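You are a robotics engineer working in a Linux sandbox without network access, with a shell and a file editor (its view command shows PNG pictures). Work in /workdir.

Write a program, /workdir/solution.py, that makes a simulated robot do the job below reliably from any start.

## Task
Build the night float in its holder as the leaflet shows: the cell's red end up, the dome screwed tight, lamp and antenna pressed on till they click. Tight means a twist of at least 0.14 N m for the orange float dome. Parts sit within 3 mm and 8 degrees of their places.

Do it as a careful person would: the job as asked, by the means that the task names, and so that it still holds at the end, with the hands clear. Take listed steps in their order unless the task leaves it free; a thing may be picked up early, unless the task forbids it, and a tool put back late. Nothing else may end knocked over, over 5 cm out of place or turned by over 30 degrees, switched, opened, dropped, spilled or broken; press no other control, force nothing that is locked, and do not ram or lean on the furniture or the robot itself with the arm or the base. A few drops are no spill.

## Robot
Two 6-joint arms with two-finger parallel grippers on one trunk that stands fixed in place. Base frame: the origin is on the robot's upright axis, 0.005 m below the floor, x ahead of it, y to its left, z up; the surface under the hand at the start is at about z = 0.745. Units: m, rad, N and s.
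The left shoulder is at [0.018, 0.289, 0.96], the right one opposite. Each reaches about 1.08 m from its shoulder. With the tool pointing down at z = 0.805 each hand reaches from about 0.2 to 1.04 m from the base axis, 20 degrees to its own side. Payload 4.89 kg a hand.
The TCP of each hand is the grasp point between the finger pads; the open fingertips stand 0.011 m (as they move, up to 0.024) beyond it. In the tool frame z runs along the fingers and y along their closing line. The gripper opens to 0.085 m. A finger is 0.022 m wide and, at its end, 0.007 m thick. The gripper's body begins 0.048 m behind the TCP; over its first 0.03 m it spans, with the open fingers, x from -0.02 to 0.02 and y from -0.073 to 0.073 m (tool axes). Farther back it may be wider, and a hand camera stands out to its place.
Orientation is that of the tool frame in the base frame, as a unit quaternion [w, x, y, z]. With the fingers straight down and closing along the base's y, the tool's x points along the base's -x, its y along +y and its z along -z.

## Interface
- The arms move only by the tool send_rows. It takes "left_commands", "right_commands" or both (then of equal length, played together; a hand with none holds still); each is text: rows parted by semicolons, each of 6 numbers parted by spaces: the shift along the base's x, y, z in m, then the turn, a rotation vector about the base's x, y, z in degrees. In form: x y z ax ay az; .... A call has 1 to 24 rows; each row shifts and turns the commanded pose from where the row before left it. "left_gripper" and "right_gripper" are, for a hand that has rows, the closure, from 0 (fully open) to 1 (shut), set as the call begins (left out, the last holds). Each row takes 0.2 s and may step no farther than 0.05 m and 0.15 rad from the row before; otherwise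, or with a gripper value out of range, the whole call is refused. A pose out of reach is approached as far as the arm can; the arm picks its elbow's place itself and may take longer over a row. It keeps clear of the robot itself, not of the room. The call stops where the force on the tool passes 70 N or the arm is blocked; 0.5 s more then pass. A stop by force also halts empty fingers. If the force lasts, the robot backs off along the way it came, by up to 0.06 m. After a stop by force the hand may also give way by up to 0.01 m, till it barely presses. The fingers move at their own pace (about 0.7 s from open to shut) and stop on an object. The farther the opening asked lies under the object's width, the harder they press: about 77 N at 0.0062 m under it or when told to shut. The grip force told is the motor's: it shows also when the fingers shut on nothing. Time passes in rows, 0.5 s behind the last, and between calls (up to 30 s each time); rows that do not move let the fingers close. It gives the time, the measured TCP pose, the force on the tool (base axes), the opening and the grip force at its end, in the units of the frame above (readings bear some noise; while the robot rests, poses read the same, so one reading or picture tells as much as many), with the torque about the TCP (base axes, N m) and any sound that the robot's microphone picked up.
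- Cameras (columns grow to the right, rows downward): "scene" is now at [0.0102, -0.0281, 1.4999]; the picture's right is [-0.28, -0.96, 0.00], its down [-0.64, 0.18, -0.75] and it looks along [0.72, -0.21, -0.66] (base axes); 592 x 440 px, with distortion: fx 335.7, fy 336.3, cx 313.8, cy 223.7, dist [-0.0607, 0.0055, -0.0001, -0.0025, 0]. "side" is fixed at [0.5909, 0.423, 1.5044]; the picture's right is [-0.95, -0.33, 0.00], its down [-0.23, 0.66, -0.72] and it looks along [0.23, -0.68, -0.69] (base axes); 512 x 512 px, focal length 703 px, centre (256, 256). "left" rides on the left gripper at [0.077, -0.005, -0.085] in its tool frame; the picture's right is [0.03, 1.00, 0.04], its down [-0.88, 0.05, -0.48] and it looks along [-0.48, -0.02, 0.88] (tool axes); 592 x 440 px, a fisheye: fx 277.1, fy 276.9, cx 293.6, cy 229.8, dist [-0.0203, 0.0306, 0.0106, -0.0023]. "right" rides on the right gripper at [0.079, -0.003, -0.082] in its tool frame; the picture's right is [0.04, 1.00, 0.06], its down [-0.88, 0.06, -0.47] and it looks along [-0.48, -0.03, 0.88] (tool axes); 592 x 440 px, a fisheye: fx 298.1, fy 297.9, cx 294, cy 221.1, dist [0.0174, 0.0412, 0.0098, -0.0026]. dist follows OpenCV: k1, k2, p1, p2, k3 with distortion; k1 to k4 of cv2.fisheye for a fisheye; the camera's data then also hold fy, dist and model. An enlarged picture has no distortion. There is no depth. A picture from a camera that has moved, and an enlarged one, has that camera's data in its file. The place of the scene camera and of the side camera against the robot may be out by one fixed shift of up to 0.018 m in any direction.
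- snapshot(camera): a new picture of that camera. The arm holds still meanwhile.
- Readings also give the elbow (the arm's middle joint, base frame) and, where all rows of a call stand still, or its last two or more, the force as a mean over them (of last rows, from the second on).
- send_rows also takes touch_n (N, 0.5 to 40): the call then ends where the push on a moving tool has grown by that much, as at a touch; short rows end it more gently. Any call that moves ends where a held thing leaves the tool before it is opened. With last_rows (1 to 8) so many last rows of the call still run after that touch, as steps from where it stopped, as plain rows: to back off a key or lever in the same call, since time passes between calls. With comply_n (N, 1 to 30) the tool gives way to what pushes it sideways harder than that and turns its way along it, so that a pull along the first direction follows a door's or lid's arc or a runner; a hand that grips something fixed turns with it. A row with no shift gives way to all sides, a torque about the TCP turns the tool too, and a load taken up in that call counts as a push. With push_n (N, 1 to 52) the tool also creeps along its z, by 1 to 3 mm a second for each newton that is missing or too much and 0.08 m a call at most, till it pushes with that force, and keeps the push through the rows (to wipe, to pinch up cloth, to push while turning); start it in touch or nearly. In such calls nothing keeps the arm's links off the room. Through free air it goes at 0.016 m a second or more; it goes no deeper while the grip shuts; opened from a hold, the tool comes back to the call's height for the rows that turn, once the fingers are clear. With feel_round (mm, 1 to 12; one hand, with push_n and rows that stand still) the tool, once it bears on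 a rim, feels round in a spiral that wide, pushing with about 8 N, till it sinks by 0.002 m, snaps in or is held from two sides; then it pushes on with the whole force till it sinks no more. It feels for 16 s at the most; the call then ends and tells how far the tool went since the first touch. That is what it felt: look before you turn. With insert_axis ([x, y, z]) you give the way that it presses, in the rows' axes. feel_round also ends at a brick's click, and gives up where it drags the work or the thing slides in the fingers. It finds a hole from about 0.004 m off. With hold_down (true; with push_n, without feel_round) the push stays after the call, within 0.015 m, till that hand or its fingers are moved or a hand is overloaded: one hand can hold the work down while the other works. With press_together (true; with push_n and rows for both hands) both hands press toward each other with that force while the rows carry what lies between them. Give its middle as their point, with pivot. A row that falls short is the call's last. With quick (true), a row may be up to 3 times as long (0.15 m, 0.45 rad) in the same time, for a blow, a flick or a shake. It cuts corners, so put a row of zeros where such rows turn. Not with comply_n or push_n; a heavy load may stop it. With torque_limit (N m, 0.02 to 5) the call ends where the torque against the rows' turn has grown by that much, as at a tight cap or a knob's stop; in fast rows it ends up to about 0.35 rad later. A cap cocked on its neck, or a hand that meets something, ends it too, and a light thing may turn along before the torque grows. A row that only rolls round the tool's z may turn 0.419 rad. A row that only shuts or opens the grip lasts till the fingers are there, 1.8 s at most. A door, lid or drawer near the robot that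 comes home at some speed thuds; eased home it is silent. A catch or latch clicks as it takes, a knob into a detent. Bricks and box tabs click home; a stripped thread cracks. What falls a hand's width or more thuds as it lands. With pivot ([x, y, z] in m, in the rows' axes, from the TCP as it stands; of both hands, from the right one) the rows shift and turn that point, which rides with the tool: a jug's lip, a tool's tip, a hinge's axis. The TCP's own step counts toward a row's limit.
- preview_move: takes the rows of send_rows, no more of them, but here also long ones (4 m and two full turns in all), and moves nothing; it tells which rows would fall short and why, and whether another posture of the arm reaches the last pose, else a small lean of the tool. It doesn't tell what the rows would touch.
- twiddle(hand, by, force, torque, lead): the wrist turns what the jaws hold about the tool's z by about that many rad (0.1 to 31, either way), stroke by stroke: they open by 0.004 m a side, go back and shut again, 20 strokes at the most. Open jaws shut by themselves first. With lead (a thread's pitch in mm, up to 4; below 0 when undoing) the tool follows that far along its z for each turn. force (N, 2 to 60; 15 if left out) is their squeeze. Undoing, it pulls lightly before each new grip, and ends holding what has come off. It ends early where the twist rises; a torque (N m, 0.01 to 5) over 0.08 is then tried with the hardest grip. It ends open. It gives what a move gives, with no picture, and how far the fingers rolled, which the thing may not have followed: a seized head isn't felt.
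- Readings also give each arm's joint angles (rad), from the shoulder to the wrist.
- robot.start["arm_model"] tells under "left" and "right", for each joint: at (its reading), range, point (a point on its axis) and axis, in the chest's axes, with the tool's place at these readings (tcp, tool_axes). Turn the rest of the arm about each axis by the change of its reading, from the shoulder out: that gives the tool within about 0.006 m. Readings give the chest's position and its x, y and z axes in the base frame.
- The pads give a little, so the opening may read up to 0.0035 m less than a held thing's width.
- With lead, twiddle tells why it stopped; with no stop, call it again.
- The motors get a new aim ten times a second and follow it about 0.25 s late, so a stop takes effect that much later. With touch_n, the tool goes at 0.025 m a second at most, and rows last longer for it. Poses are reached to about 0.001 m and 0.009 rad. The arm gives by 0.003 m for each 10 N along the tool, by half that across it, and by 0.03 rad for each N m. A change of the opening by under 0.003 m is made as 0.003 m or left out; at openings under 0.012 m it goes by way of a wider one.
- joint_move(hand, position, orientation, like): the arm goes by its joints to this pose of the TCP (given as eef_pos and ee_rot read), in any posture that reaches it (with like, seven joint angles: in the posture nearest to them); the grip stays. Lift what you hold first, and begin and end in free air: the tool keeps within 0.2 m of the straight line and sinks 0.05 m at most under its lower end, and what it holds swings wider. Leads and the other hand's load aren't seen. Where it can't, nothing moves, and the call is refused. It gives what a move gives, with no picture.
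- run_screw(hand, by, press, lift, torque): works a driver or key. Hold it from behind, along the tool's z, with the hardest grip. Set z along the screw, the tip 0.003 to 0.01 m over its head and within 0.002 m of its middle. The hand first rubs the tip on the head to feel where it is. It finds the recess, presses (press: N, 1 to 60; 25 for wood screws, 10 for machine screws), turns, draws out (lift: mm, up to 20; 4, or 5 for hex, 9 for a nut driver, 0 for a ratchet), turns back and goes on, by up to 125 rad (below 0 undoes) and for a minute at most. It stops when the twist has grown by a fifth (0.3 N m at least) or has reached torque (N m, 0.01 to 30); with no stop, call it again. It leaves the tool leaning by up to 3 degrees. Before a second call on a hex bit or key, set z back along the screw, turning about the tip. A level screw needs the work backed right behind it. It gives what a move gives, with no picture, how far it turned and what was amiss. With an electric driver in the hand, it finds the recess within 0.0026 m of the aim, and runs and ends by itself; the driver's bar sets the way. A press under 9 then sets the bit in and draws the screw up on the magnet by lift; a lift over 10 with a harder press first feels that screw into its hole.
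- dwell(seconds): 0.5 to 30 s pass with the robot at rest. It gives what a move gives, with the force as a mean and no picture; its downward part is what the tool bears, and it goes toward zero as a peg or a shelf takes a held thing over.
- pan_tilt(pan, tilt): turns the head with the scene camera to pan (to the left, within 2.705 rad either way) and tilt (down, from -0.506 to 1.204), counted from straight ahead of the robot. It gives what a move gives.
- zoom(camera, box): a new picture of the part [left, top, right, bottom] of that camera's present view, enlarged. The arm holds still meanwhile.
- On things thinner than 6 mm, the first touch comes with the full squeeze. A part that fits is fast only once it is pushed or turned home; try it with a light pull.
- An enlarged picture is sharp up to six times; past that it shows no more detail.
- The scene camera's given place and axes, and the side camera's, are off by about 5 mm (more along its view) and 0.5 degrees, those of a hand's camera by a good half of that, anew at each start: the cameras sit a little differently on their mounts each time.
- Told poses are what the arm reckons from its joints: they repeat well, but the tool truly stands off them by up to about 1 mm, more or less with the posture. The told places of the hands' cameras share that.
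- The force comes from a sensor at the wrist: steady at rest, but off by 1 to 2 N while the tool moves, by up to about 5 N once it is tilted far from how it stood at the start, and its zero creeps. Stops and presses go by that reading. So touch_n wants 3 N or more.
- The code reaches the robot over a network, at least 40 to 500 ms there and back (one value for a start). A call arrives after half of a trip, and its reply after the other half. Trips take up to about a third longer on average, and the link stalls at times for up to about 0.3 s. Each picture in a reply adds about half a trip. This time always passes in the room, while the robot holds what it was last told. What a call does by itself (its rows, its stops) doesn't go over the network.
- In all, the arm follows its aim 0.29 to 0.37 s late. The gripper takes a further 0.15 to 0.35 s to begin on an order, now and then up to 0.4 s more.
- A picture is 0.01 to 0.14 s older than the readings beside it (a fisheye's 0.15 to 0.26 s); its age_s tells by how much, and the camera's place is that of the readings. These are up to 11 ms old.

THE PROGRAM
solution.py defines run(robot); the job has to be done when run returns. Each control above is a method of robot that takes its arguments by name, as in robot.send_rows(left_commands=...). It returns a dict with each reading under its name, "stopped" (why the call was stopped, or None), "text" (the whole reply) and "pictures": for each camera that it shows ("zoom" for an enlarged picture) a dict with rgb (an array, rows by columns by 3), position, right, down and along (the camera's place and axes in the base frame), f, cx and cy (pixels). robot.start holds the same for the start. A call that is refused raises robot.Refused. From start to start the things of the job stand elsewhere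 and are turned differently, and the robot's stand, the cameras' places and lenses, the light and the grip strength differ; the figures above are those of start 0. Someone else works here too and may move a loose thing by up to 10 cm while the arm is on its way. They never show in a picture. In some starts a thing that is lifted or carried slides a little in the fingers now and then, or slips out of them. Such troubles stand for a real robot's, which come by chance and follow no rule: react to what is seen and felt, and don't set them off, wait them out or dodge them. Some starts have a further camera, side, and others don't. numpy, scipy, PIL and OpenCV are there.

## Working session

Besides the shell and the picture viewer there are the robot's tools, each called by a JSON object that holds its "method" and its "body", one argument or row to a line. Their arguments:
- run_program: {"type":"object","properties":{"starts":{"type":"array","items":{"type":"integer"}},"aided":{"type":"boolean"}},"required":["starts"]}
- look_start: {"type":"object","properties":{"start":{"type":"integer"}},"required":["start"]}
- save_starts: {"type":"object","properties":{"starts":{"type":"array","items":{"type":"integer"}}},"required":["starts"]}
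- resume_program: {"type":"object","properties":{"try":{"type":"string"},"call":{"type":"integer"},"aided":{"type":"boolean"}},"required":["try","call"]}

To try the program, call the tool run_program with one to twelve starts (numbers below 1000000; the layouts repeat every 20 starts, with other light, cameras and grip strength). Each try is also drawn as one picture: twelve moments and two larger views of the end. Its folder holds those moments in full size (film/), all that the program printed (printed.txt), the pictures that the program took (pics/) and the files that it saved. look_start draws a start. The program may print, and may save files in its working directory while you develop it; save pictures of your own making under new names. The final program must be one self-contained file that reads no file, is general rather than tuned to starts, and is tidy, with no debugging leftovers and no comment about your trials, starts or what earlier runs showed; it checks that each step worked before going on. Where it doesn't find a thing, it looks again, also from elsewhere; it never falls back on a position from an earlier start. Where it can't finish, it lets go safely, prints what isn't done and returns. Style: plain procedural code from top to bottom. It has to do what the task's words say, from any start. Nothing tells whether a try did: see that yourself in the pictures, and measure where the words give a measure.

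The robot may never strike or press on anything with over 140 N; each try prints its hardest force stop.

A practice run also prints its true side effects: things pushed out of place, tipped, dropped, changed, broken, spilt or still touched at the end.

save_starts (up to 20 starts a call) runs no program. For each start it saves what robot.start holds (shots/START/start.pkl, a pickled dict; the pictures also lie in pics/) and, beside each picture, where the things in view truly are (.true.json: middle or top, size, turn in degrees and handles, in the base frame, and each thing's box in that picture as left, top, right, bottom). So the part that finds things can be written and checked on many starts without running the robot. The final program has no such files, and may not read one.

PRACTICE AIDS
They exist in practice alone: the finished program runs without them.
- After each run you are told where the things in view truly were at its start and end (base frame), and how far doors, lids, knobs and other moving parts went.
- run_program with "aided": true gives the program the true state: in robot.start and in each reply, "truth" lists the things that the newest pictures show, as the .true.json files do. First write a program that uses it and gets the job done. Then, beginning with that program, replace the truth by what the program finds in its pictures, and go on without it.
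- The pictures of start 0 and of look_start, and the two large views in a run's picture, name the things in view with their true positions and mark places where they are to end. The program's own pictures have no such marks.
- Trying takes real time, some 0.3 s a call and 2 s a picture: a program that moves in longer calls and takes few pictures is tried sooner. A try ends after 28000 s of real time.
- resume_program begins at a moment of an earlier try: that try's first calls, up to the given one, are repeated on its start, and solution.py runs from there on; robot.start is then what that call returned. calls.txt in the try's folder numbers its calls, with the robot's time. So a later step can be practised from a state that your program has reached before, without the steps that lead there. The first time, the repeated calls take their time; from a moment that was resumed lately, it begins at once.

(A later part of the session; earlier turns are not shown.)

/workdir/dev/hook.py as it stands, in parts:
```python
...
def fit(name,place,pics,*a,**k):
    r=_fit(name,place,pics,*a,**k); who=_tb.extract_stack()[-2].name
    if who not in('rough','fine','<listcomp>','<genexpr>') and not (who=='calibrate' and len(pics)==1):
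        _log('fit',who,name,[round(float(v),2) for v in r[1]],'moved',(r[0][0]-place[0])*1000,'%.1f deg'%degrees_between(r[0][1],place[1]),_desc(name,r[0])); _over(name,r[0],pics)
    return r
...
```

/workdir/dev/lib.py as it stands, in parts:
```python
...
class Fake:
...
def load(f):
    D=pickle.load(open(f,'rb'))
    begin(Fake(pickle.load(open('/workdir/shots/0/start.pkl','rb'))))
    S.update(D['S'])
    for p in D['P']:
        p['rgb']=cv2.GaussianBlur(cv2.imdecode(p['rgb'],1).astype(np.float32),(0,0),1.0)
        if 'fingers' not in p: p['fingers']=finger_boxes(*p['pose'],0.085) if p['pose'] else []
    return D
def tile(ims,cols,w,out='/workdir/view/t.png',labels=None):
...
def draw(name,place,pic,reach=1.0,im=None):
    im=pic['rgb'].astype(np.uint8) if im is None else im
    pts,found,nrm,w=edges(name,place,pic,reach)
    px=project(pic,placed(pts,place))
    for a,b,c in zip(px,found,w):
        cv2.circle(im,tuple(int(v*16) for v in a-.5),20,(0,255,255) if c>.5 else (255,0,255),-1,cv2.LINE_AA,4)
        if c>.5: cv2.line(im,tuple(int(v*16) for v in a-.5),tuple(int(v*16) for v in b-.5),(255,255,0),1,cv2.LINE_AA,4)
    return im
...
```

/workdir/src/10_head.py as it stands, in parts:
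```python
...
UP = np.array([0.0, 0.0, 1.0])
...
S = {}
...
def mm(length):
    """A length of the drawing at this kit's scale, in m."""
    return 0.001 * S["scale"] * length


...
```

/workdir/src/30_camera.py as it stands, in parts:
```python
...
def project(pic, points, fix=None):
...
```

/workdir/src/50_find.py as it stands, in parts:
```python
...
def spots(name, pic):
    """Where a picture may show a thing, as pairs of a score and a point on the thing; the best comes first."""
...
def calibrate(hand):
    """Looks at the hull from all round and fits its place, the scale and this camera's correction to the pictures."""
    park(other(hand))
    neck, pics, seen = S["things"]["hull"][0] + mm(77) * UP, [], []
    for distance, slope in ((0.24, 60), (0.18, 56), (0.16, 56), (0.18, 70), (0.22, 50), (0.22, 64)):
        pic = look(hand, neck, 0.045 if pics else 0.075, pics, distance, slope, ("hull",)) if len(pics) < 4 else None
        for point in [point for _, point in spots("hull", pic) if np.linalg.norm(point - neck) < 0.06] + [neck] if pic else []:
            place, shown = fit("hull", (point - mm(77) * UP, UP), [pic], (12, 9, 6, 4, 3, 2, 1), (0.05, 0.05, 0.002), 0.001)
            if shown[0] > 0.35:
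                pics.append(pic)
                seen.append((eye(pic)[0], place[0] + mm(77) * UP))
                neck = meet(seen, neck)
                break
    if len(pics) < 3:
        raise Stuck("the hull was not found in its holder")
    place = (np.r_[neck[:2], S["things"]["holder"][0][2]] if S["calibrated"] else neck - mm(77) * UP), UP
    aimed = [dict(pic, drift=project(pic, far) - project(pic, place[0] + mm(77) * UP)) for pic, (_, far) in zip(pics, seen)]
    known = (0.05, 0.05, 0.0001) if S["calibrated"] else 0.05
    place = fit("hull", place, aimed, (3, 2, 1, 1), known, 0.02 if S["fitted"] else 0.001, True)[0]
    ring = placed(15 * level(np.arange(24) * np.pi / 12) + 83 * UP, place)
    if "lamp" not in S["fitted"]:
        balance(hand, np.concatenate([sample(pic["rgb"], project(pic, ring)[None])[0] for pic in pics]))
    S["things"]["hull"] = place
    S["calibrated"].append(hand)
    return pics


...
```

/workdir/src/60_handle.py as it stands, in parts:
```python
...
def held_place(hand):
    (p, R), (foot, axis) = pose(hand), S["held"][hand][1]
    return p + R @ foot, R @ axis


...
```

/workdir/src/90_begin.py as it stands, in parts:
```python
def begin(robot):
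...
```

```bash
cd /workdir && for s in 1 8 17 41; do echo == $s; cat runs/015_start$s/log.txt; done; echo == 3; cat runs/015_start3/log.txt
```

```text
== 1
18 26 end scale 1.000 heights {'ballast': -47.3, 'cell': -77.8, 'lamp': -81.1, 'dome': -87.9, 'antenna': -114.9} hull tilt 0
== 8
18 25 end scale 1.000 heights {'ballast': -47.3, 'cell': -59.8, 'lamp': -81.1, 'dome': -82.9, 'antenna': -114.9} hull tilt 0
== 17
18 23 end scale 1.000 heights {'ballast': -61.3, 'cell': -59.8, 'lamp': -81.1, 'dome': -74.9, 'antenna': -114.9} hull tilt 0
== 41
18 28 end scale 1.000 heights {'ballast': -47.3, 'cell': -71.8, 'lamp': -81.1, 'dome': -87.9, 'antenna': -114.9} hull tilt 0
== 3
16 27 fit calibrate hull [0.81, 0.74, 0.83, 0.91] moved [-0.4 -0.1 -4. ] 0.0 deg mid [720.5 -67.5 802. ] tilt 0.0 | err [ 0.5 -0.5  1. ] true tilt 0
21 42  ! send_rows the force on the tool changed by as much as was as [] [624.1 -23.6 781.4] [0.3, 0.0, 1.4] 0.02 0.0199
22 44 touch_board right -> -0.001632 0.0s
22 44 fit take_stock hull [0.82, 0.74, 0.83, 0.91] moved [-0.1 -0.   0. ] 0.0 deg mid [720.4 -67.6 800.6] tilt 0.0 | err [ 0.4 -0.6 -0.4] true tilt 0
26 51   recognise cell [0.71, 0.87] mid [789.1  47.6 769.3] tilt 0.0 | err [ 1.1 -0.4  0.3] true tilt 0 1.7s
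26 51  locate cell right -> True 1.9s
31 61   recognise ballast [0.97, 0.94] mid [757.7   6.  763. ] tilt 0.0 | err [ 0.7 -0.   0. ] true tilt 0 0.1s
31 61  locate ballast right -> True 0.2s
31 61  plan_grasp right ballast -> ([757.7   6.  786.4], R(z [ 0.  0. -1.] x [-0.6 -0.8  0. ]), 0.02958) 0.0s
33 63   fit pick ballast [0.95] moved [ 0.  -0.1 -0. ] 0.0 deg mid [757.8   5.9 763. ] tilt 0.0 | err [ 0.8 -0.1  0. ] true tilt 0
37 73  pick right ballast -> False 0.1s
41 80  locate ballast right -> False 0.1s
44 84  search ballast -> True 0.2s
48 93   recognise ballast [0.95, 0.98] mid [673.5  50.5 763. ] tilt 0.0 | err [ 0.5 -0.5  0. ] true tilt 0 0.1s
48 93  locate ballast right -> True 0.2s
48 93  plan_grasp right ballast -> ([673.5  50.5 786.4], R(z [ 0.  0. -1.] x [ 0.9 -0.5  0. ]), 0.02958) 0.0s
50 95   fit pick ballast [0.73] moved [-0.3  0.1  0. ] 0.0 deg mid [673.3  50.7 763. ] tilt 0.0 | err [ 0.3 -0.3  0. ] true tilt 0
53 102  pick right ballast -> True 0.1s
56 105    fit check_grip ballast [0.62] moved [ 0.  -0.  -0.1] 0.0 deg mid [720.8 -66.8 856.9] tilt 0.2 | err [ 0.8 -0.8 -0.1] true tilt 0
56 105    fit check_grip ballast [0.72] moved [-0.1 -0.4 -0.3] 5.0 deg mid [721.  -66.8 856.6] tilt 5.0 | err [ 1.  -0.8 -0.4] true tilt 0
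56 105   check_grip right -> False 0.1s
59 109    fit check_grip ballast [0.53] moved [ 0. -0. -0.] 0.0 deg mid [720.8 -66.9 846.2] tilt 0.2 | err [ 0.8 -0.9  0.2] true tilt 0
59 109    fit check_grip ballast [0.76] moved [-0.5  0.4 -0.8] 3.3 deg mid [720.5 -66.3 845.4] tilt 3.3 | err [ 0.5 -0.3 -0.6] true tilt 0
59 109   check_grip right -> True 0.1s
62 112    fit check_grip ballast [0.68] moved [ 0. -0. -0.] 0.0 deg mid [720.2 -67.8 856.6] tilt 0.1 | err [ 0.2  0.2 -0.4] true tilt 0
62 112    fit check_grip ballast [0.74] moved [ 0.5 -0.2  0.4] 4.5 deg mid [720.4 -68.4 857. ] tilt 4.4 | err [ 0.4 -0.4 -0. ] true tilt 0
62 112   check_grip right -> False 0.1s
65 116    fit check_grip ballast [0.57] moved [-0.  0.  0.] 0.0 deg mid [720.3 -67.8 846.5] tilt 0.1 | err [ 0.3  0.2 -0.5] true tilt 0
65 116    fit check_grip ballast [0.85] moved [-0.5  0.7 -0.8] 2.1 deg mid [719.9 -66.9 845.7] tilt 2.2 | err [-0.1  1.1 -1.3] true tilt 0
65 116   check_grip right -> True 0.1s
68 118    fit check_grip ballast [0.46] moved [ 0. -0. -0.] 0.0 deg mid [722.2 -67.5 857.7] tilt 0.2 | err [-0.8  0.5 -1.3] true tilt 0
68 118    fit check_grip ballast [0.77] moved [ 1.  -1.2  0.5] 4.3 deg mid [723.4 -68.3 858.2] tilt 4.5 | err [ 0.4 -0.3 -0.8] true tilt 0
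68 118   check_grip right -> True 0.1s
70 120    fit check_grip ballast [0.63] moved [-0.1  0.1  0.1] 0.0 deg mid [722.4 -68.3 857.1] tilt 0.3 | err [ 0.4 -0.3 -0.9] true tilt 0
70 120    fit check_grip ballast [0.75] moved [-0.2  0.   0.9] 4.7 deg mid [722.5 -68.1 857.9] tilt 4.5 | err [ 0.5 -0.1 -0.1] true tilt 0
70 120   check_grip right -> False 0.1s
73 123    fit check_grip ballast [0.61] moved [-0.  0.  0.] 0.0 deg mid [722.3 -67.1 847.4] tilt 0.3 | err [ 0.3 -0.1 -0.6] true tilt 0
73 123    fit check_grip ballast [0.65] moved [-1.5  1.2 -1.6] 2.3 deg mid [721.1 -65.9 845.8] tilt 2.0 | err [-0.9  1.1 -2.2] true tilt 0
73 123   check_grip right -> False 0.1s
73 123   depth right -> 86.96 0.0s
73 123  offer right ballast -> True 0.7s
79 133   fit inspect hull [0.77, 0.9] moved [ 0.   0.1 -0. ] 0.0 deg mid [720.4 -67.5 800.6] tilt 0.0 | err [ 0.4 -0.5 -0.4] true tilt 0
79 133   recognise ballast [0.0, 0.01] mid [721.2 -68.2 843.7] tilt 90.0 | err [ 1.2 -0.2 31.7] true tilt 0 1.0s
83 140   in_bore right ballast -> True 0.1s
83 140  on_seat right ballast -> 0 1.4s
83 140 install ballast -> None 5.0s
93 163  fit calibrate hull [0.8, 0.89, 0.88, 0.68] moved [ 0.1  0.  -0. ] 0.1 deg mid [720.6 -66.8 800.4] tilt 0.1 | err [ 0.6  0.2 -0.6] true tilt 0
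97 169  fit inspect hull [0.7, 0.89] moved [ 0.1  0.6 -0. ] 0.0 deg mid [720.5 -66.9 800.4] tilt 0.0 | err [ 0.5  0.1 -0.6] true tilt 0
101 175   recognise cell [0.85, 0.76] mid [788.8  48.1 769.2] tilt 0.0 | err [0.8 0.1 0.2] true tilt 0 1.5s
101 175  locate cell left -> True 1.7s
101 175  plan_grasp left cell -> ([788.8  48.1 794.1], R(z [ 0.  0. -1.] x [ 0.8 -0.6  0. ]), 0.02954) 0.0s
103 179   fit pick cell [0.68] moved [ 0.2 -0.  -0. ] 0.0 deg mid [788.9  48.1 769.2] tilt 0.0 | err [0.9 0.1 0.2] true tilt 0
106 186   ! send_rows the held thing left the tool; the commanded pose i [] [788.8  48.4 854.9] [0.1, -0.4, 0.1] 0.01 0.0044
106 186  pick left cell -> True 0.1s
108 189   check_grip left -> None 0.0s
108 189  offer left cell -> False 0.0s
114 199   fit inspect hull [0.71, 0.89] moved [ 0.2  0.5 -0. ] 0.1 deg mid [720.5 -67.1 800.4] tilt 0.1 | err [ 0.5 -0.1 -0.6] true tilt 0
114 199   recognise cell [0.53, 0.49] mid [720.1 -63.1 832.3] tilt 47.2 | err [ -68.9 -111.1   63.3] true tilt 0 1.6s
118 206   in_bore left cell -> True 0.1s
118 206  on_seat left cell -> 0 2.0s
118 206 install cell -> None 5.4s
123 219  fit inspect hull [0.87, 0.76] moved [0.  0.  0.1] 0.0 deg mid [720.4 -67.5 800.5] tilt 0.0 | err [ 0.4 -0.5 -0.5] true tilt 0
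127 225   recognise antenna [0.81, 0.98] mid [ 751.5 -230.6  783.8] tilt 0.0 | err [ 0.5 -0.6 -0.2] true tilt 0 0.1s
127 225  locate antenna right -> True 0.3s
131 231   recognise lamp [0.94, 0.93] mid [ 738.  -186.3  766.4] tilt 0.0 | err [ 1.  -0.3  0.4] true tilt 0 0.2s
131 231  locate lamp right -> True 0.3s
131 231  plan_grasp right lamp -> ([ 738.  -186.3  783.7], R(z [ 0.  0. -1.] x [-0.5  0.9  0. ]), 0.04192) 0.0s
133 233   fit pick lamp [0.92] moved [-0.3  0.2 -0. ] 0.0 deg mid [ 737.7 -186.1  766.4] tilt 0.0 | err [ 0.7 -0.1  0.4] true tilt 0
136 241  pick right lamp -> True 0.1s
139 245    fit check_grip lamp [0.77] moved [ 0.   0.1 -0. ] 0.0 deg mid [720.8 -67.9 860.4] tilt 0.1 | err [-0.2  0.1 -0.6] true tilt 0
139 245    fit check_grip lamp [0.79] moved [ 0.7 -0.5 -0.9] 0.3 deg mid [721.4 -68.4 859.5] tilt 0.4 | err [ 0.4 -0.4 -1.5] true tilt 0
139 245   check_grip right -> False 0.1s
141 249   ! send_rows the force on the tool changed by as much as was as [] [718.9 -66.3 866.3] [0.0, -0.4, 1.0] 0.01 0.026
142 249    fit check_grip lamp [0.79] moved [ 0.1  0.1 -0.1] 0.0 deg mid [719.9 -67.2 848.6] tilt 0.3 | err [-0.1 -0.2 -0.4] true tilt 0
142 249    fit check_grip lamp [0.87] moved [ 0.8 -0.2 -1.2] 0.3 deg mid [720.7 -67.6 847.5] tilt 0.1 | err [ 0.7 -0.6 -1.5] true tilt 0
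142 249   check_grip right -> False 0.1s
142 249   depth right -> 84.82 0.0s
142 249  offer right lamp -> True 0.2s
148 258   fit inspect hull [0.73, 0.77] moved [ 0.2 -0.   0. ] 0.1 deg mid [720.5 -67.6 800.5] tilt 0.1 | err [ 0.5 -0.6 -0.5] true tilt 0
148 258   recognise lamp [0.87, 0.92] mid [720.5 -67.5 847.9] tilt 0.2 | err [ 0.5 -0.5 -1.1] true tilt 0 0.1s
148 258  on_seat right lamp -> 0.9474 0.4s
177 298  press right lamp -> False 0.1s
181 304   fit inspect hull [0.77, 0.75] moved [ 0.3 -0.2  0. ] 0.1 deg mid [720.6 -67.7 800.5] tilt 0.1 | err [ 0.6 -0.7 -0.5] true tilt 0
181 304   recognise lamp [0.91, 0.87] mid [720.4 -68.  847.9] tilt 0.2 | err [ 0.4 -0.  -1.1] true tilt 0 0.1s
181 304  on_seat right lamp -> 0.9716 0.4s
209 342  press right lamp -> False 0.1s
213 347   fit inspect hull [0.74, 0.77] moved [0.2 0.2 0. ] 0.0 deg mid [720.5 -67.4 800.5] tilt 0.0 | err [ 0.5 -0.4 -0.5] true tilt 0
213 347   recognise lamp [0.87, 0.9] mid [720.3 -67.6 847.8] tilt 0.3 | err [ 0.3 -0.6 -1.2] true tilt 0 0.1s
213 347  on_seat right lamp -> 0.827 0.4s
231 373   ! send_rows None ['snap'] [720.2 -67.6 861.8] [-1.2, -0.8, 47.3] -0.01 0.026
236 379   ! send_rows None ['pop'] [718.9 -68.7 862.6] [0.9, 0.0, 3.8] -0.03 0.026
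239 384  press right lamp -> False 0.1s
243 390   fit inspect hull [0.78, 0.74] moved [0.2 0.2 0. ] 0.1 deg mid [720.5 -67.4 800.5] tilt 0.1 | err [ 0.5 -0.4 -0.5] true tilt 0
243 390   recognise lamp [0.89, 0.87] mid [720.2 -67.5 847.9] tilt 0.2 | err [ 0.2 -0.5 -1.1] true tilt 0 0.1s
243 390  on_seat right lamp -> 0.9142 0.4s
244 394 end scale 0.967 heights {'ballast': np.float64(0.1), 'cell': np.float64(-62.9), 'lamp': np.float64(1.5), 'dome': np.float64(-76.6), 'antenna': np.float64(-116.5)} hull tilt 0
```

```bash
cd /workdir && cat runs/015_start2/log.txt; ls runs/015_start2 runs/015_start2/film | head -90
```

```text
14 28 fit calibrate hull [0.91, 0.79, 0.87, 0.87] moved [ 0.3 -0.1 -5. ] 0.0 deg mid [750.   13.3 793.6] tilt 0.0 | err [ 1.  -0.7  1.6] true tilt 0
19 42  ! send_rows the force on the tool changed by as much as was as [] [675.6 -62.8 770.6] [0.1, 0.4, 1.4] 0.02 0.0205
20 44 touch_board right -> -0.001282 0.0s
20 44 fit take_stock hull [0.9, 0.79, 0.87, 0.85] moved [-0.1  0.   0. ] 0.0 deg mid [749.9  13.3 792.4] tilt 0.0 | err [ 0.9 -0.7  0.4] true tilt 0
30 69  fit calibrate hull [0.81, 0.88, 0.87, 0.7] moved [0.1 0.  0. ] 0.0 deg mid [750.5  14.7 792. ] tilt 0.0 | err [ 1.5  0.7 -0. ] true tilt 0
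34 76  fit inspect hull [0.75, 0.88] moved [ 0.6  0.7 -0. ] 0.2 deg mid [750.5  14.2 791.9] tilt 0.2 | err [ 1.5  0.2 -0.1] true tilt 0
38 82   recognise cell [0.79, 0.78] mid [780.4 207.6 759. ] tilt 0.0 | err [0.4 0.6 0. ] true tilt 0 1.7s
38 82  locate cell left -> True 1.9s
42 90   recognise ballast [0.92, 0.97] mid [806.9 180.3 752.4] tilt 0.0 | err [ 0.9  1.3 -0.6] true tilt 0 0.1s
42 90  locate ballast left -> True 0.2s
42 90  plan_grasp left ballast -> ([806.9 180.3 775.7], R(z [ 0.  0. -1.] x [ 0.2 -1.   0. ]), 0.03027) 0.0s
44 92   fit pick ballast [0.9] moved [-0.1 -0.3 -0. ] 0.0 deg mid [806.8 179.9 752.4] tilt 0.0 | err [ 0.8  0.9 -0.6] true tilt 0
47 100  pick left ballast -> True 0.1s
50 104    fit check_grip ballast [0.45] moved [-0.  -0.1 -0.1] 0.0 deg mid [750.4  14.6 851.9] tilt 0.1 | err [ 0.4  0.6 -0.1] true tilt 0
50 104    fit check_grip ballast [0.68] moved [ 0.4 -0.2 -0.8] 5.1 deg mid [750.2  14.4 851.1] tilt 5.2 | err [ 0.2  0.4 -0.9] true tilt 0
50 104   check_grip left -> True 0.1s
52 106    fit check_grip ballast [0.53] moved [ 0. -0.  0.] 0.0 deg mid [750.5  14.3 851.2] tilt 0.3 | err [ 0.5  0.3 -0.8] true tilt 1
52 106    fit check_grip ballast [0.66] moved [ 0.4  0.1 -0.1] 5.0 deg mid [750.4  14.4 851. ] tilt 5.0 | err [ 0.4  0.4 -1. ] true tilt 1
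52 106   check_grip left -> False 0.1s
55 110    fit check_grip ballast [0.42] moved [-0.  0.  0.] 0.0 deg mid [750.5  14.3 840.9] tilt 0.3 | err [ 0.5  0.3 -1.1] true tilt 1
55 110    fit check_grip ballast [0.6] moved [-0.2  1.  -0.9] 4.8 deg mid [750.8  15.3 839.9] tilt 4.8 | err [ 0.8  1.3 -2.1] true tilt 1
55 110   check_grip left -> True 0.8s
56 112  offer left ballast -> False 1.0s
60 123  put_down left -> None 0.0s
65 135  fit inspect hull [0.82, 0.77] moved [-0.8 -0.2  0.1] 0.5 deg mid [749.4  13.3 792. ] tilt 0.5 | err [ 0.4 -0.7  0. ] true tilt 0
69 143   recognise ballast [0.96, 0.95] mid [663.7  71.  752.4] tilt 0.0 | err [ 0.7  0.  -0.6] true tilt 0 0.1s
69 143  locate ballast right -> True 0.2s
69 143  plan_grasp right ballast -> ([663.7  71.  775.7], R(z [ 0.  0. -1.] x [-0.5 -0.9  0. ]), 0.03027) 0.0s
71 145   fit pick ballast [0.94] moved [0.1 0.2 0. ] 0.0 deg mid [663.8  71.2 752.4] tilt 0.0 | err [ 0.8  0.2 -0.6] true tilt 0
74 153  pick right ballast -> True 0.1s
77 157    fit check_grip ballast [0.67] moved [-0. -0. -0.] 0.0 deg mid [750.2  13.4 851.5] tilt 0.2 | err [ 0.2  0.4 -0.5] true tilt 0
77 157    fit check_grip ballast [0.76] moved [-0.7 -0.4  0.8] 4.1 deg mid [749.8  12.7 852.3] tilt 4.2 | err [-0.2 -0.3  0.3] true tilt 0
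77 157   check_grip right -> False 0.1s
80 161    fit check_grip ballast [0.61] moved [0. 0. 0.] 0.0 deg mid [749.5  13.2 840.3] tilt 0.8 | err [ 0.5  0.2 -0.7] true tilt 1
80 161    fit check_grip ballast [0.69] moved [ 0.3  0.7 -0.6] 3.5 deg mid [750.   13.6 839.6] tilt 3.9 | err [ 1.   0.6 -1.4] true tilt 1
80 161   check_grip right -> False 0.1s
80 161   depth right -> 86.06 0.0s
80 161  offer right ballast -> True 0.2s
86 172   fit inspect hull [0.79, 0.72] moved [-0.1 -0.1  0.1] 0.2 deg mid [749.7  13.3 792. ] tilt 0.2 | err [ 0.7 -0.7  0. ] true tilt 0
86 172   recognise ballast [0.06, 0.0] mid [749.3  12.7 840.3] tilt 46.3 | err [ 0.3 -0.3 36.3] true tilt 0 1.1s
90 179   in_bore right ballast -> True 0.1s
90 179  on_seat right ballast -> 0 1.5s
90 179 install ballast -> None 7.4s
95 192  fit inspect hull [0.84, 0.89] moved [ 0.7  1.3 -0. ] 0.1 deg mid [750.5  14.6 791.9] tilt 0.1 | err [ 1.5  0.6 -0.1] true tilt 0
95 192  plan_grasp left cell -> ([780.4 207.6 783.9], R(z [ 0.  0. -1.] x [0.5 0.9 0. ]), 0.03027) 0.0s
97 194   fit pick cell [0.67] moved [-0.   0.4 -0. ] 0.0 deg mid [780.3 208.  759. ] tilt 0.0 | err [ 0.3  1.  -0. ] true tilt 0
100 202  pick left cell -> True 0.1s
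103 206    fit check_grip cell [0.49] moved [ 0.1  0.1 -0.1] 0.0 deg mid [750.5  14.9 857. ] tilt 0.3 | err [1.5 0.9 0. ] true tilt 0
103 206    fit check_grip cell [0.54] moved [-0.3 -0.6 -2.8] 1.3 deg mid [749.8  14.1 854.3] tilt 1.6 | err [ 0.8  0.1 -2.7] true tilt 0
103 206   check_grip left -> True 1.0s
103 206  offer left cell -> False 1.0s
107 218  put_down left -> None 0.0s
112 231  fit inspect hull [0.82, 0.76] moved [-0.8 -0.3  0.1] 0.5 deg mid [749.4  13.2 792. ] tilt 0.5 | err [ 0.4 -0.8  0. ] true tilt 0
116 238   recognise cell [0.66, 0.78] mid [667.2  78.  759. ] tilt 0.0 | err [ 0.2 -0.   0. ] true tilt 0 1.6s
118 244   recognise cell [0.64, 0.78, 0.74] mid [667.3  78.  759. ] tilt 0.0 | err [ 0.3 -0.   0. ] true tilt 0 2.5s
118 244  locate cell right -> True 4.3s
118 244  plan_grasp right cell -> ([667.3  78.  783.9], R(z [ 0.  0. -1.] x [-0.9  0.5  0. ]), 0.03027) 0.0s
120 249   fit pick cell [0.57] moved [-0.1  0.  -0. ] 0.0 deg mid [667.2  78.  759. ] tilt 0.0 | err [ 0.2  0.  -0. ] true tilt 0
123 257  pick right cell -> True 0.1s
126 261    fit check_grip cell [0.63] moved [0. 0. 0.] 0.1 deg mid [749.9  13.7 857.8] tilt 0.3 | err [-0.1 -0.3 -0.2] true tilt 0
126 261    fit check_grip cell [0.7] moved [ 0.6  0.  -1.1] 1.2 deg mid [750.6  13.4 856.7] tilt 1.2 | err [ 0.6 -0.6 -1.3] true tilt 0
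126 261   check_grip right -> False 0.1s
129 266    fit check_grip cell [0.55] moved [-0.  0. -0.] 0.0 deg mid [750.3  13.4 839.7] tilt 0.4 | err [ 0.3 -0.6 -0.3] true tilt 0
129 266    fit check_grip cell [0.61] moved [ 0.4  1.  -0.4] 2.4 deg mid [750.6  13.9 839.3] tilt 2.1 | err [ 0.6 -0.1 -0.7] true tilt 0
129 266   check_grip right -> False 0.8s
129 266   depth right -> 78.98 0.0s
129 266  offer right cell -> True 0.9s
135 277   fit inspect hull [0.71, 0.76] moved [0.2 0.2 0. ] 0.3 deg mid [750.   13.4 792. ] tilt 0.3 | err [-0.  -0.6  0. ] true tilt 0
135 277   recognise cell [0.49, 0.48] mid [750.3   8.6 824.8] tilt 143.4 | err [ 1.3 -4.4  1.8] true tilt 0 1.4s
139 285   in_bore right cell -> True 0.1s
139 285  on_seat right cell -> 0 1.8s
139 285 install cell -> None 9.1s
143 291   recognise antenna [0.96, 0.98] mid [ 717.6 -196.9  774.3] tilt 0.0 | err [ 0.6  0.1 -0.7] true tilt 0 0.1s
143 291  locate antenna right -> True 0.2s
147 297   recognise lamp [0.98, 0.93] mid [ 752.6 -192.6  756. ] tilt 0.0 | err [ 0.6 -0.6  0. ] true tilt 0 0.1s
147 297  locate lamp right -> True 0.2s
147 297  plan_grasp right lamp -> ([ 752.6 -192.6  772.8], R(z [ 0.  0. -1.] x [-0.9  0.3  0. ]), 0.04331) 0.0s
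149 300   fit pick lamp [0.9] moved [-0.   0.2  0. ] 0.0 deg mid [ 752.6 -192.4  756.1] tilt 0.0 | err [ 0.6 -0.4  0.1] true tilt 0
152 308  pick right lamp -> True 0.1s
155 312    fit check_grip lamp [0.77] moved [-0.1  0.  -0. ] 0.0 deg mid [749.8  13.  855.4] tilt 0.1 | err [0.8 0.  0.4] true tilt 0
155 312    fit check_grip lamp [0.76] moved [-0.7  0.1  0.3] 0.3 deg mid [749.2  13.2 855.8] tilt 0.2 | err [0.2 0.2 0.8] true tilt 0
155 312   check_grip right -> False 0.1s
157 316   ! send_rows the force on the tool changed by as much as was as [] [750.7  13.2 859.3] [-0.2, 0.2, 0.7] 0.02 0.0276
158 316    fit check_grip lamp [0.72] moved [-0.1 -0.  -0. ] 0.0 deg mid [750.1  13.3 842.9] tilt 0.1 | err [ 0.1  0.3 -0.1] true tilt 0
158 316    fit check_grip lamp [0.72] moved [-0.6 -0.1  0.3] 0.3 deg mid [749.5  13.3 843.3] tilt 0.2 | err [-0.5  0.3  0.3] true tilt 0
158 316   check_grip right -> False 0.1s
158 316   depth right -> 85.03 0.0s
158 316  offer right lamp -> True 0.3s
164 326   fit inspect hull [0.67, 0.7] moved [-0.1  0.3  0.1] 0.3 deg mid [749.9  13.4 792. ] tilt 0.3 | err [-0.1 -0.6  0. ] true tilt 0
164 326   recognise lamp [0.82, 0.89] mid [749.8  13.4 843.3] tilt 0.2 | err [-0.2  0.4  0.3] true tilt 0 0.1s
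164 326  on_seat right lamp -> 2.204 0.4s
170 338   ! send_rows None ['snap'] [749.9  13.2 859.4] [-0.5, 0.2, 8.9] 0.0 0.0276
175 346  press right lamp -> True 0.0s
179 352   fit inspect hull [0.67, 0.66] moved [-0.2  0.4  0. ] 0.3 deg mid [749.8  13.5 792. ] tilt 0.3 | err [ 0.8 -0.5  0. ] true tilt 0
179 352   recognise lamp [0.86, 0.81] mid [749.8  13.5 841.8] tilt 0.3 | err [ 0.8  0.5 -0.2] true tilt 0 0.1s
179 352  on_seat right lamp -> 0.712 0.4s
179 352 install lamp -> None 1.8s
183 359   recognise dome [0.97, 0.95] mid [ 866.2 -106.1  771.3] tilt 0.0 | err [ 0.2  0.9 -0.7] true tilt 0 0.2s
183 359  locate dome right -> True 0.3s
183 359  plan_grasp right dome -> ([ 866.2 -106.1  773.2], R(z [ 0.  0. -1.] x [0.5 0.9 0. ]), 0.06084) 0.0s
185 361   fit pick dome [0.84] moved [-0.  -0.4  0. ] 0.0 deg mid [ 866.2 -106.5  771.4] tilt 0.0 | err [ 0.2  0.5 -0.6] true tilt 0
188 370  pick right dome -> True 0.1s
191 373    fit check_grip dome [0.6] moved [-0.  -0.   0.1] 0.0 deg mid [750.7  13.  883.1] tilt 0.6 | err [0.7 0.  0.1] true tilt 1
191 373    fit check_grip dome [0.68] moved [-0.1  0.3  1.4] 0.2 deg mid [750.7  13.5 884.4] tilt 0.4 | err [0.7 0.5 1.4] true tilt 1
191 373   check_grip right -> False 0.2s
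193 380   ! send_rows the force on the tool changed by as much as was as [] [749.8  13.3 858.1] [0.2, 0.3, 0.9] 0.01 0.045
194 380    fit check_grip dome [0.63] moved [0.1 0.  0.1] 0.1 deg mid [749.8  13.2 855.7] tilt 0.2 | err [ 0.8  0.2 -0.3] true tilt 0
194 380    fit check_grip dome [0.67] moved [0.3 0.6 1.1] 0.1 deg mid [750.   13.7 856.7] tilt 0.2 | err [1.  0.7 0.7] true tilt 0
194 380   check_grip right -> False 0.2s
194 380   depth right -> 82.57 0.0s
194 380  offer right dome -> True 0.4s
200 390   fit inspect hull [0.42, 0.4] moved [-0.2  0.1  0. ] 0.2 deg mid [749.8  13.3 792. ] tilt 0.2 | err [ 0.8  0.3 -0. ] true tilt 0
200 390   recognise dome [0.89, 0.89] mid [749.6  13.6 856.7] tilt 0.3 | err [0.6 0.6 0.7] true tilt 0 0.2s
200 390  on_seat right dome -> 7.568 0.5s
205 407   hold_hull left -> 1.396 0.0s
265 586   ! send_rows the torque grew by the amount asked; the commanded [] [749.5  13.1 855.1] [0.0, 0.5, 0.3] -0.08 0.0453
270 597   ! send_rows the torque grew by the amount asked; the commanded [] [749.5  13.2 855.2] [-0.2, 0.3, 0.1] 0.05 0.045
278 616  screw right dome -> True 0.4s
282 624   fit inspect hull [0.42, 0.48] moved [-0.1 -0.3  0. ] 0.2 deg mid [749.7  13.2 792. ] tilt 0.2 | err [ 0.7  0.2 -0. ] true tilt 0
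282 624   recognise dome [0.89, 0.94] mid [749.7  12.9 850.8] tilt 0.5 | err [ 0.7 -0.1  0.8] true tilt 0 0.2s
282 624  on_seat right dome -> 1.797 0.5s
282 624 install dome -> None 2.2s
282 624  plan_grasp right antenna -> ([ 717.6 -196.9  774.2], R(z [ 0.  0. -1.] x [-0. -1.  0.]), 0.02925) 0.0s
284 628   fit pick antenna [0.95] moved [-0.6  0.2  0. ] 0.0 deg mid [ 717.  -196.7  774.3] tilt 0.0 | err [-0.   0.3 -0.7] true tilt 0
287 636  pick right antenna -> True 0.1s
290 640    fit check_grip antenna [0.83] moved [ 0.1 -0.   0. ] 0.0 deg mid [749.5  12.9 910. ] tilt 0.1 | err [ 0.5 -0.1 -0. ] true tilt 0
290 640    fit check_grip antenna [0.86] moved [ 0.6 -1.3  1.9] 0.7 deg mid [750.1  11.3 911.9] tilt 0.6 | err [ 1.1 -1.7  1.9] true tilt 0
290 640   check_grip right -> False 0.1s
292 644   ! send_rows the force on the tool changed by as much as was as [] [750.   14.1 894.2] [-0.5, 0.4, 0.6] 0.02 0.0136
293 644    fit check_grip antenna [0.84] moved [ 0. -0.  0.] 0.0 deg mid [750.   14.1 895.1] tilt 0.5 | err [-0.   0.1 -0.9] true tilt 0
293 644    fit check_grip antenna [0.83] moved [ 0.2 -1.2  1.8] 0.6 deg mid [750.3  12.6 896.9] tilt 0.5 | err [ 0.3 -1.4  0.9] true tilt 0
293 644   check_grip right -> False 0.1s
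293 644   depth right -> 118.4 0.0s
293 644  offer right antenna -> True 0.3s
299 655   fit inspect hull [0.83, 0.75] moved [ 0.  -0.2  0. ] 0.2 deg mid [749.8  13.2 792. ] tilt 0.2 | err [ 0.8  0.2 -0. ] true tilt 0
299 655   recognise antenna [0.95, 0.97] mid [749.8  13.2 896. ] tilt 0.3 | err [ 0.8  0.2 -0. ] true tilt 0 0.1s
299 655  on_seat right antenna -> 3.166 0.4s
308 671   ! send_rows None ['snap'] [750.   13.1 892.6] [-0.7, 0.1, 17.3] 0.02 0.0133
313 678  press right antenna -> True 0.0s
317 684   fit inspect hull [0.74, 0.83] moved [-0.  -0.2  0. ] 0.1 deg mid [749.8  13.2 792. ] tilt 0.1 | err [ 0.8  0.2 -0. ] true tilt 0
317 684   recognise antenna [0.98, 0.95] mid [749.7  13.1 894.9] tilt 0.3 | err [ 0.7 -0.9 -0.1] true tilt 0 0.1s
317 684  on_seat right antenna -> 2.122 0.4s
317 684 install antenna -> None 1.2s
318 689 end scale 1.019 heights {'ballast': np.float64(0.5), 'cell': np.float64(0.6), 'lamp': np.float64(1.0), 'dome': np.float64(1.0), 'antenna': np.float64(2.2)} hull tilt 0
runs/015_start2:
calls.txt
film
film.png
log.txt
o0007_hull.jpg
o0009_hull.jpg
o0012_hull.jpg
o0014_hull.jpg
o0023_hull.jpg
o0025_hull.jpg
o0028_hull.jpg
o0030_hull.jpg
o0032_hull.jpg
o0034_hull.jpg
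o0036_cell.jpg
o0038_cell.jpg
o0040_ballast.jpg
o0042_ballast.jpg
o0044_ballast.jpg
o0050_ballast.jpg
o0052_ballast.jpg
o0055_ballast.jpg
o0063_hull.jpg
o0065_hull.jpg
o0067_ballast.jpg
o0069_ballast.jpg
o0071_ballast.jpg
o0077_ballast.jpg
o0080_ballast.jpg
o0084_ballast.jpg
o0084_hull.jpg
o0086_ballast.jpg
o0086_hull.jpg
o0093_hull.jpg
o0095_hull.jpg
o0097_cell.jpg
o0103_cell.jpg
o0110_hull.jpg
o0112_hull.jpg
o0114_cell.jpg
o0116_cell.jpg
o0118_cell.jpg
o0120_cell.jpg
o0126_cell.jpg
o0129_cell.jpg
o0133_cell.jpg
o0133_hull.jpg
o0135_cell.jpg
o0135_hull.jpg
o0141_antenna.jpg
o0143_antenna.jpg
o0145_lamp.jpg
o0147_lamp.jpg
o0149_lamp.jpg
o0155_lamp.jpg
o0158_lamp.jpg
o0162_hull.jpg
o0162_lamp.jpg
o0164_hull.jpg
o0164_lamp.jpg
o0177_hull.jpg
o0177_lamp.jpg
o0179_hull.jpg
o0179_lamp.jpg
o0181_dome.jpg
o0183_dome.jpg
o0185_dome.jpg
o0191_dome.jpg
o0194_dome.jpg
o0198_dome.jpg
o0198_hull.jpg
o0200_dome.jpg
o0200_hull.jpg
o0280_dome.jpg
o0280_hull.jpg
o0282_dome.jpg
o0282_hull.jpg
o0284_antenna.jpg
o0290_antenna.jpg
o0293_antenna.jpg
o0297_antenna.jpg
o0297_hull.jpg
o0299_antenna.jpg
o0299_hull.jpg
o0315_antenna.jpg
o0315_hull.jpg
o0317_antenna.jpg
o0317_hull.jpg
pics
```

```bash
cd /workdir && cat >> dev/lib.py <<'EOF'

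def loadp(run):
    P=pickle.load(open('/workdir/runs/%s/pics.pkl'%run,'rb'))
    begin(Fake(pickle.load(open('/workdir/shots/0/start.pkl','rb'))))
    for p in P: p['rgb']=np.ascontiguousarray(cv2.imdecode(p['rgb'],1)[:,:,::-1]).astype(np.float32)
    return P
def use(p):
    import copy
    S.update(copy.deepcopy(p['S']))
EOF
cat > dev/c1.py <<'EOF'
exec(open('/workdir/dev/lib.py').read())
ims=[];lab=[]
for r in (1,8,17,41):
    P=loadp('015_start%d'%r)
    for p in P:
        if p['why']!='calibrate': continue
        use(p)
        neck=S['things']['hull'][0]+mm(77)*UP
        T=np.array(p['T']['hull']['centre'])
        sp=[q for _,q in spots('hull',p) if np.linalg.norm(q-neck)<0.06]+[neck]
        out=[]
        for q in sp:
            for zz in (0.002,0.02):
                pl,sh=fit('hull',(q-mm(77)*UP,UP),[p],(12,9,6,4,3,2,1),(0.05,0.05,zz),0.001)
                out.append('%.2f'%sh[0])
        print(r,p['id'],neck,T,[ (q-neck).round(3) for q in sp],out)
        im=draw('hull',pl,p); 
        for q in sp: cv2.circle(im,tuple(int(v) for v in project(p,q)),8,(255,0,0),2)
        ims.append(im); lab.append('%d %d'%(r,p['id']))
tile(ims,6,300,labels=lab)
EOF
rm -f view/t.png; python3 dev/c1.py
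```

```text
1 7 [ 0.716  -0.1632  0.836 ] [ 0.722 -0.154  0.792] [array([-0.004,  0.003,  0.   ]), array([0., 0., 0.])] ['0.25', '0.88', '0.25', '0.88']
1 9 [ 0.716  -0.1632  0.836 ] [ 0.722 -0.154  0.792] [array([-0.005, -0.   ,  0.   ]), array([0., 0., 0.])] ['0.23', '0.87', '0.24', '0.88']
1 11 [ 0.716  -0.1632  0.836 ] [ 0.722 -0.154  0.792] [array([-0.004,  0.004,  0.   ]), array([0., 0., 0.])] ['0.24', '0.86', '0.24', '0.86']
1 13 [ 0.716  -0.1632  0.836 ] [ 0.722 -0.154  0.792] [array([0.   , 0.005, 0.   ]), array([0., 0., 0.])] ['0.11', '0.88', '0.10', '0.88']
1 15 [ 0.716  -0.1632  0.836 ] [ 0.722 -0.154  0.792] [array([-0.004,  0.002,  0.   ]), array([0., 0., 0.])] ['0.24', '0.89', '0.24', '0.89']
1 17 [ 0.716  -0.1632  0.836 ] [ 0.722 -0.154  0.792] [array([-0.003,  0.005,  0.   ]), array([0., 0., 0.])] ['0.23', '0.90', '0.23', '0.90']
8 7 [ 0.7156 -0.0872  0.836 ] [ 0.732 -0.084  0.787] [array([ 0.002, -0.007,  0.   ]), array([0., 0., 0.])] ['0.22', '0.87', '0.21', '0.86']
8 9 [ 0.7156 -0.0872  0.836 ] [ 0.732 -0.084  0.787] [array([ 0.002, -0.007,  0.   ]), array([0., 0., 0.])] ['0.20', '0.88', '0.20', '0.88']
8 11 [ 0.7156 -0.0872  0.836 ] [ 0.732 -0.084  0.787] [array([ 0.001, -0.008,  0.   ]), array([0., 0., 0.])] ['0.18', '0.86', '0.18', '0.87']
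8 13 [ 0.7156 -0.0872  0.836 ] [ 0.732 -0.084  0.787] [array([ 0.01 , -0.002,  0.   ]), array([0., 0., 0.])] ['0.26', '0.84', '0.26', '0.84']
8 15 [ 0.7156 -0.0872  0.836 ] [ 0.732 -0.084  0.787] [array([ 0.   , -0.012,  0.   ]), array([0., 0., 0.])] ['0.20', '0.89', '0.20', '0.89']
8 17 [ 0.7156 -0.0872  0.836 ] [ 0.732 -0.084  0.787] [array([ 0.004, -0.005,  0.   ]), array([0., 0., 0.])] ['0.20', '0.84', '0.20', '0.84']
17 7 [0.7765 0.0537 0.836 ] [0.779 0.073 0.787] [array([-0.006,  0.008,  0.   ]), array([0., 0., 0.])] ['0.22', '0.82', '0.22', '0.82']
17 9 [0.7765 0.0537 0.836 ] [0.779 0.073 0.787] [array([-0.009,  0.005,  0.   ]), array([0., 0., 0.])] ['0.20', '0.81', '0.21', '0.81']
17 11 [0.7765 0.0537 0.836 ] [0.779 0.073 0.787] [array([-0.008,  0.004,  0.   ]), array([0., 0., 0.])] ['0.19', '0.78', '0.19', '0.78']
17 13 [0.7765 0.0537 0.836 ] [0.779 0.073 0.787] [array([-0.004,  0.011,  0.   ]), array([0., 0., 0.])] ['0.11', '0.78', '0.09', '0.06']
17 15 [0.7765 0.0537 0.836 ] [0.779 0.073 0.787] [array([-0.01 ,  0.001,  0.   ]), array([0., 0., 0.])] ['0.22', '0.84', '0.22', '0.84']
17 17 [0.7765 0.0537 0.836 ] [0.779 0.073 0.787] [array([-0.008,  0.011,  0.   ]), array([0., 0., 0.])] ['0.22', '0.84', '0.23', '0.84']
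41 7 [ 0.6965 -0.15    0.836 ] [ 0.722 -0.154  0.792] [array([ 0.017, -0.012,  0.   ]), array([0., 0., 0.])] ['0.23', '0.86', '0.04', '0.04']
41 9 [ 0.6965 -0.15    0.836 ] [ 0.722 -0.154  0.792] [array([ 0.012, -0.014,  0.   ]), array([0., 0., 0.])] ['0.21', '0.85', '0.04', '0.03']
41 11 [ 0.6965 -0.15    0.836 ] [ 0.722 -0.154  0.792] [array([ 0.015, -0.015,  0.   ]), array([0., 0., 0.])] ['0.21', '0.83', '0.05', '0.04']
41 13 [ 0.6965 -0.15    0.836 ] [ 0.722 -0.154  0.792] [array([ 0.02 , -0.011,  0.   ]), array([0., 0., 0.])] ['0.17', '0.86', '0.07', '0.07']
41 15 [ 0.6965 -0.15    0.836 ] [ 0.722 -0.154  0.792] [array([ 0.013, -0.014,  0.   ]), array([0., 0., 0.])] ['0.22', '0.88', '0.03', '0.03']
41 17 [ 0.6965 -0.15    0.836 ] [ 0.722 -0.154  0.792] [array([ 0.017, -0.011,  0.   ]), array([0., 0., 0.])] ['0.22', '0.88', '0.04', '0.03']
```

View /workdir/view/t.png

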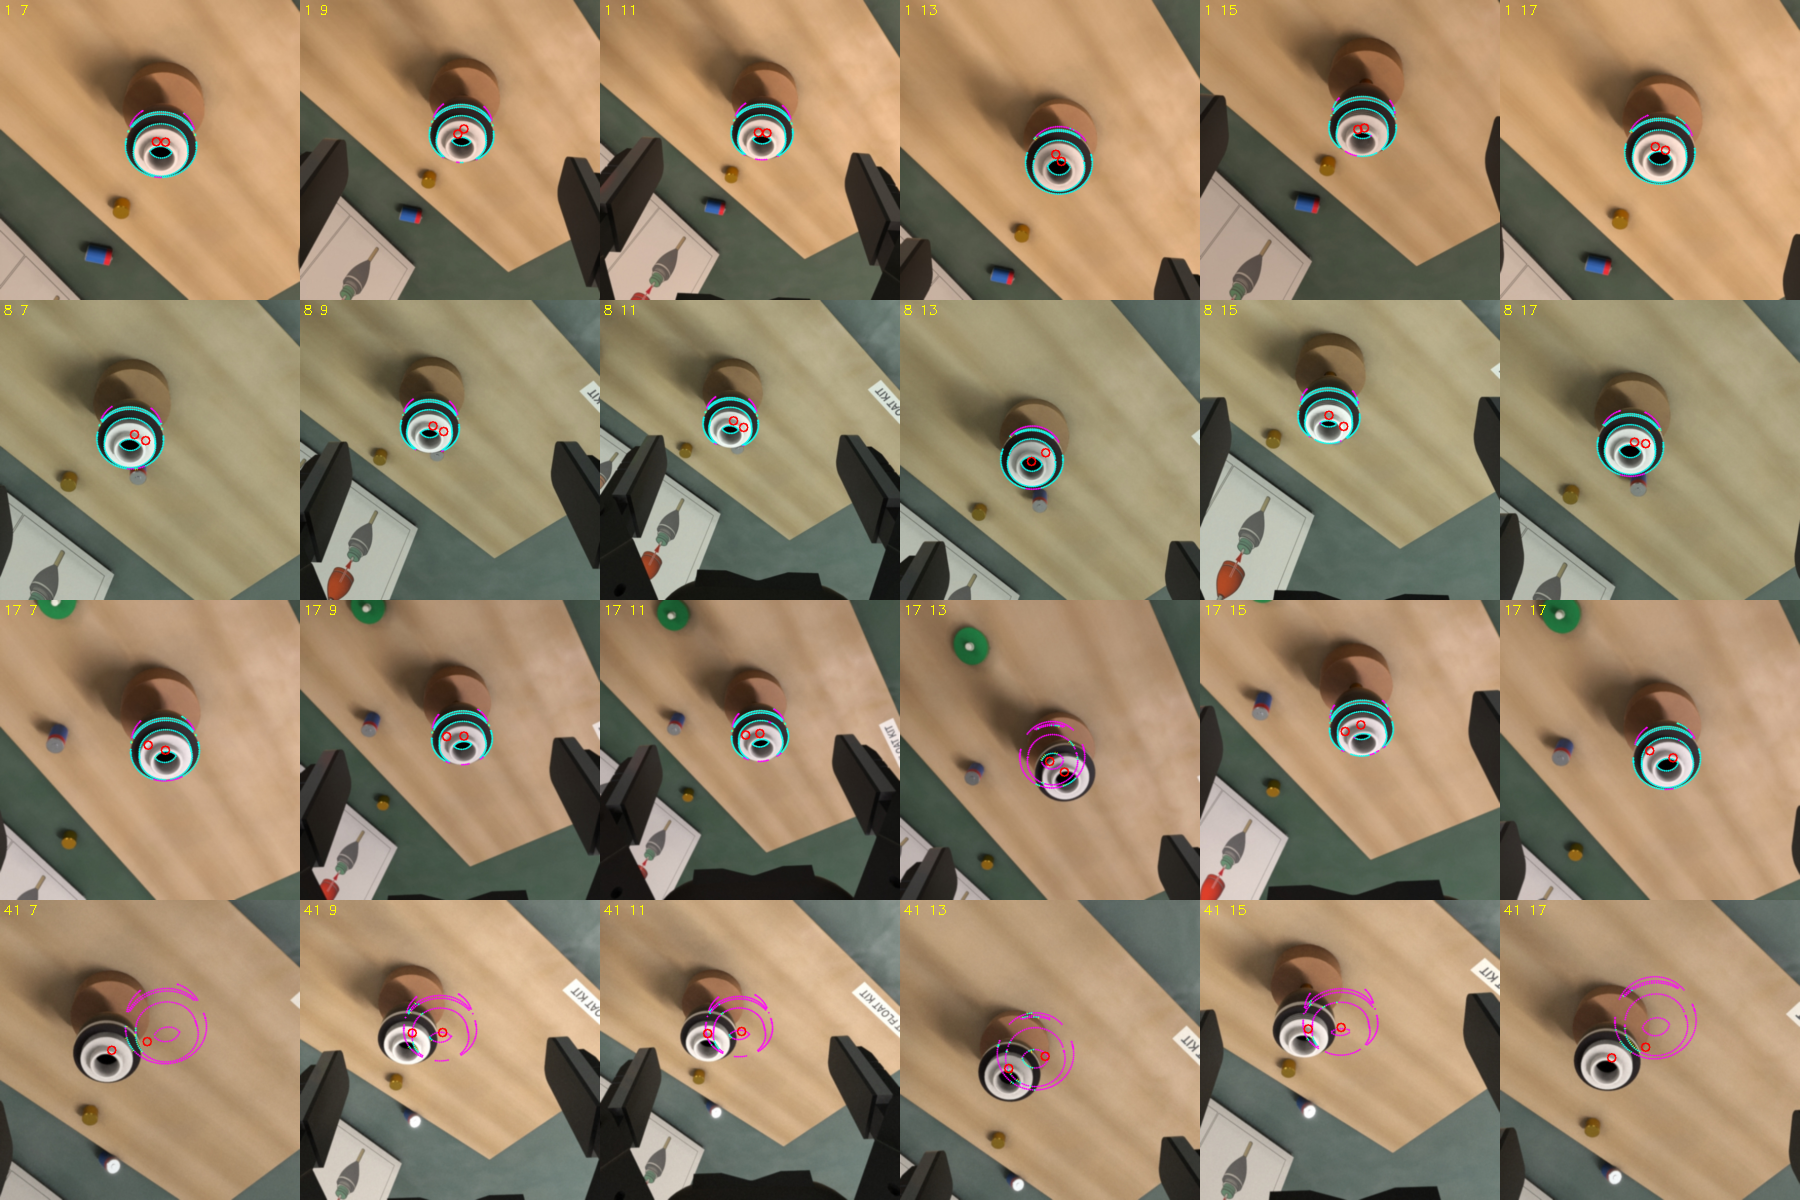

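```bash
cd /workdir && sed -i 's/(12, 9, 6, 4, 3, 2, 1), (0.05, 0.05, 0.002), 0.001)/(12, 9, 6, 4, 3, 2, 1), (0.05, 0.05, 0.02), 0.001)/' src/50_find.py && cat > dev/c2.py <<'EOF'
exec(open('/workdir/dev/lib.py').read())
ims=[];lab=[]
for r in (2,3):
    P=loadp('015_start%d'%r)
    for p in P:
        if p['why']!='check_grip': continue
        use(p); hand=p['camera']; name=S['held'][hand][0]
        if name not in('ballast','cell') or (r==3 and p['id']>62): continue
        ims.append(draw(name,held_place(hand),p,1.5)); lab.append('%d %d'%(r,p['id']))
tile(ims,4,450,labels=lab)
EOF
rm -f view/t.png; python3 dev/c2.py
```

```text
(no output)
```

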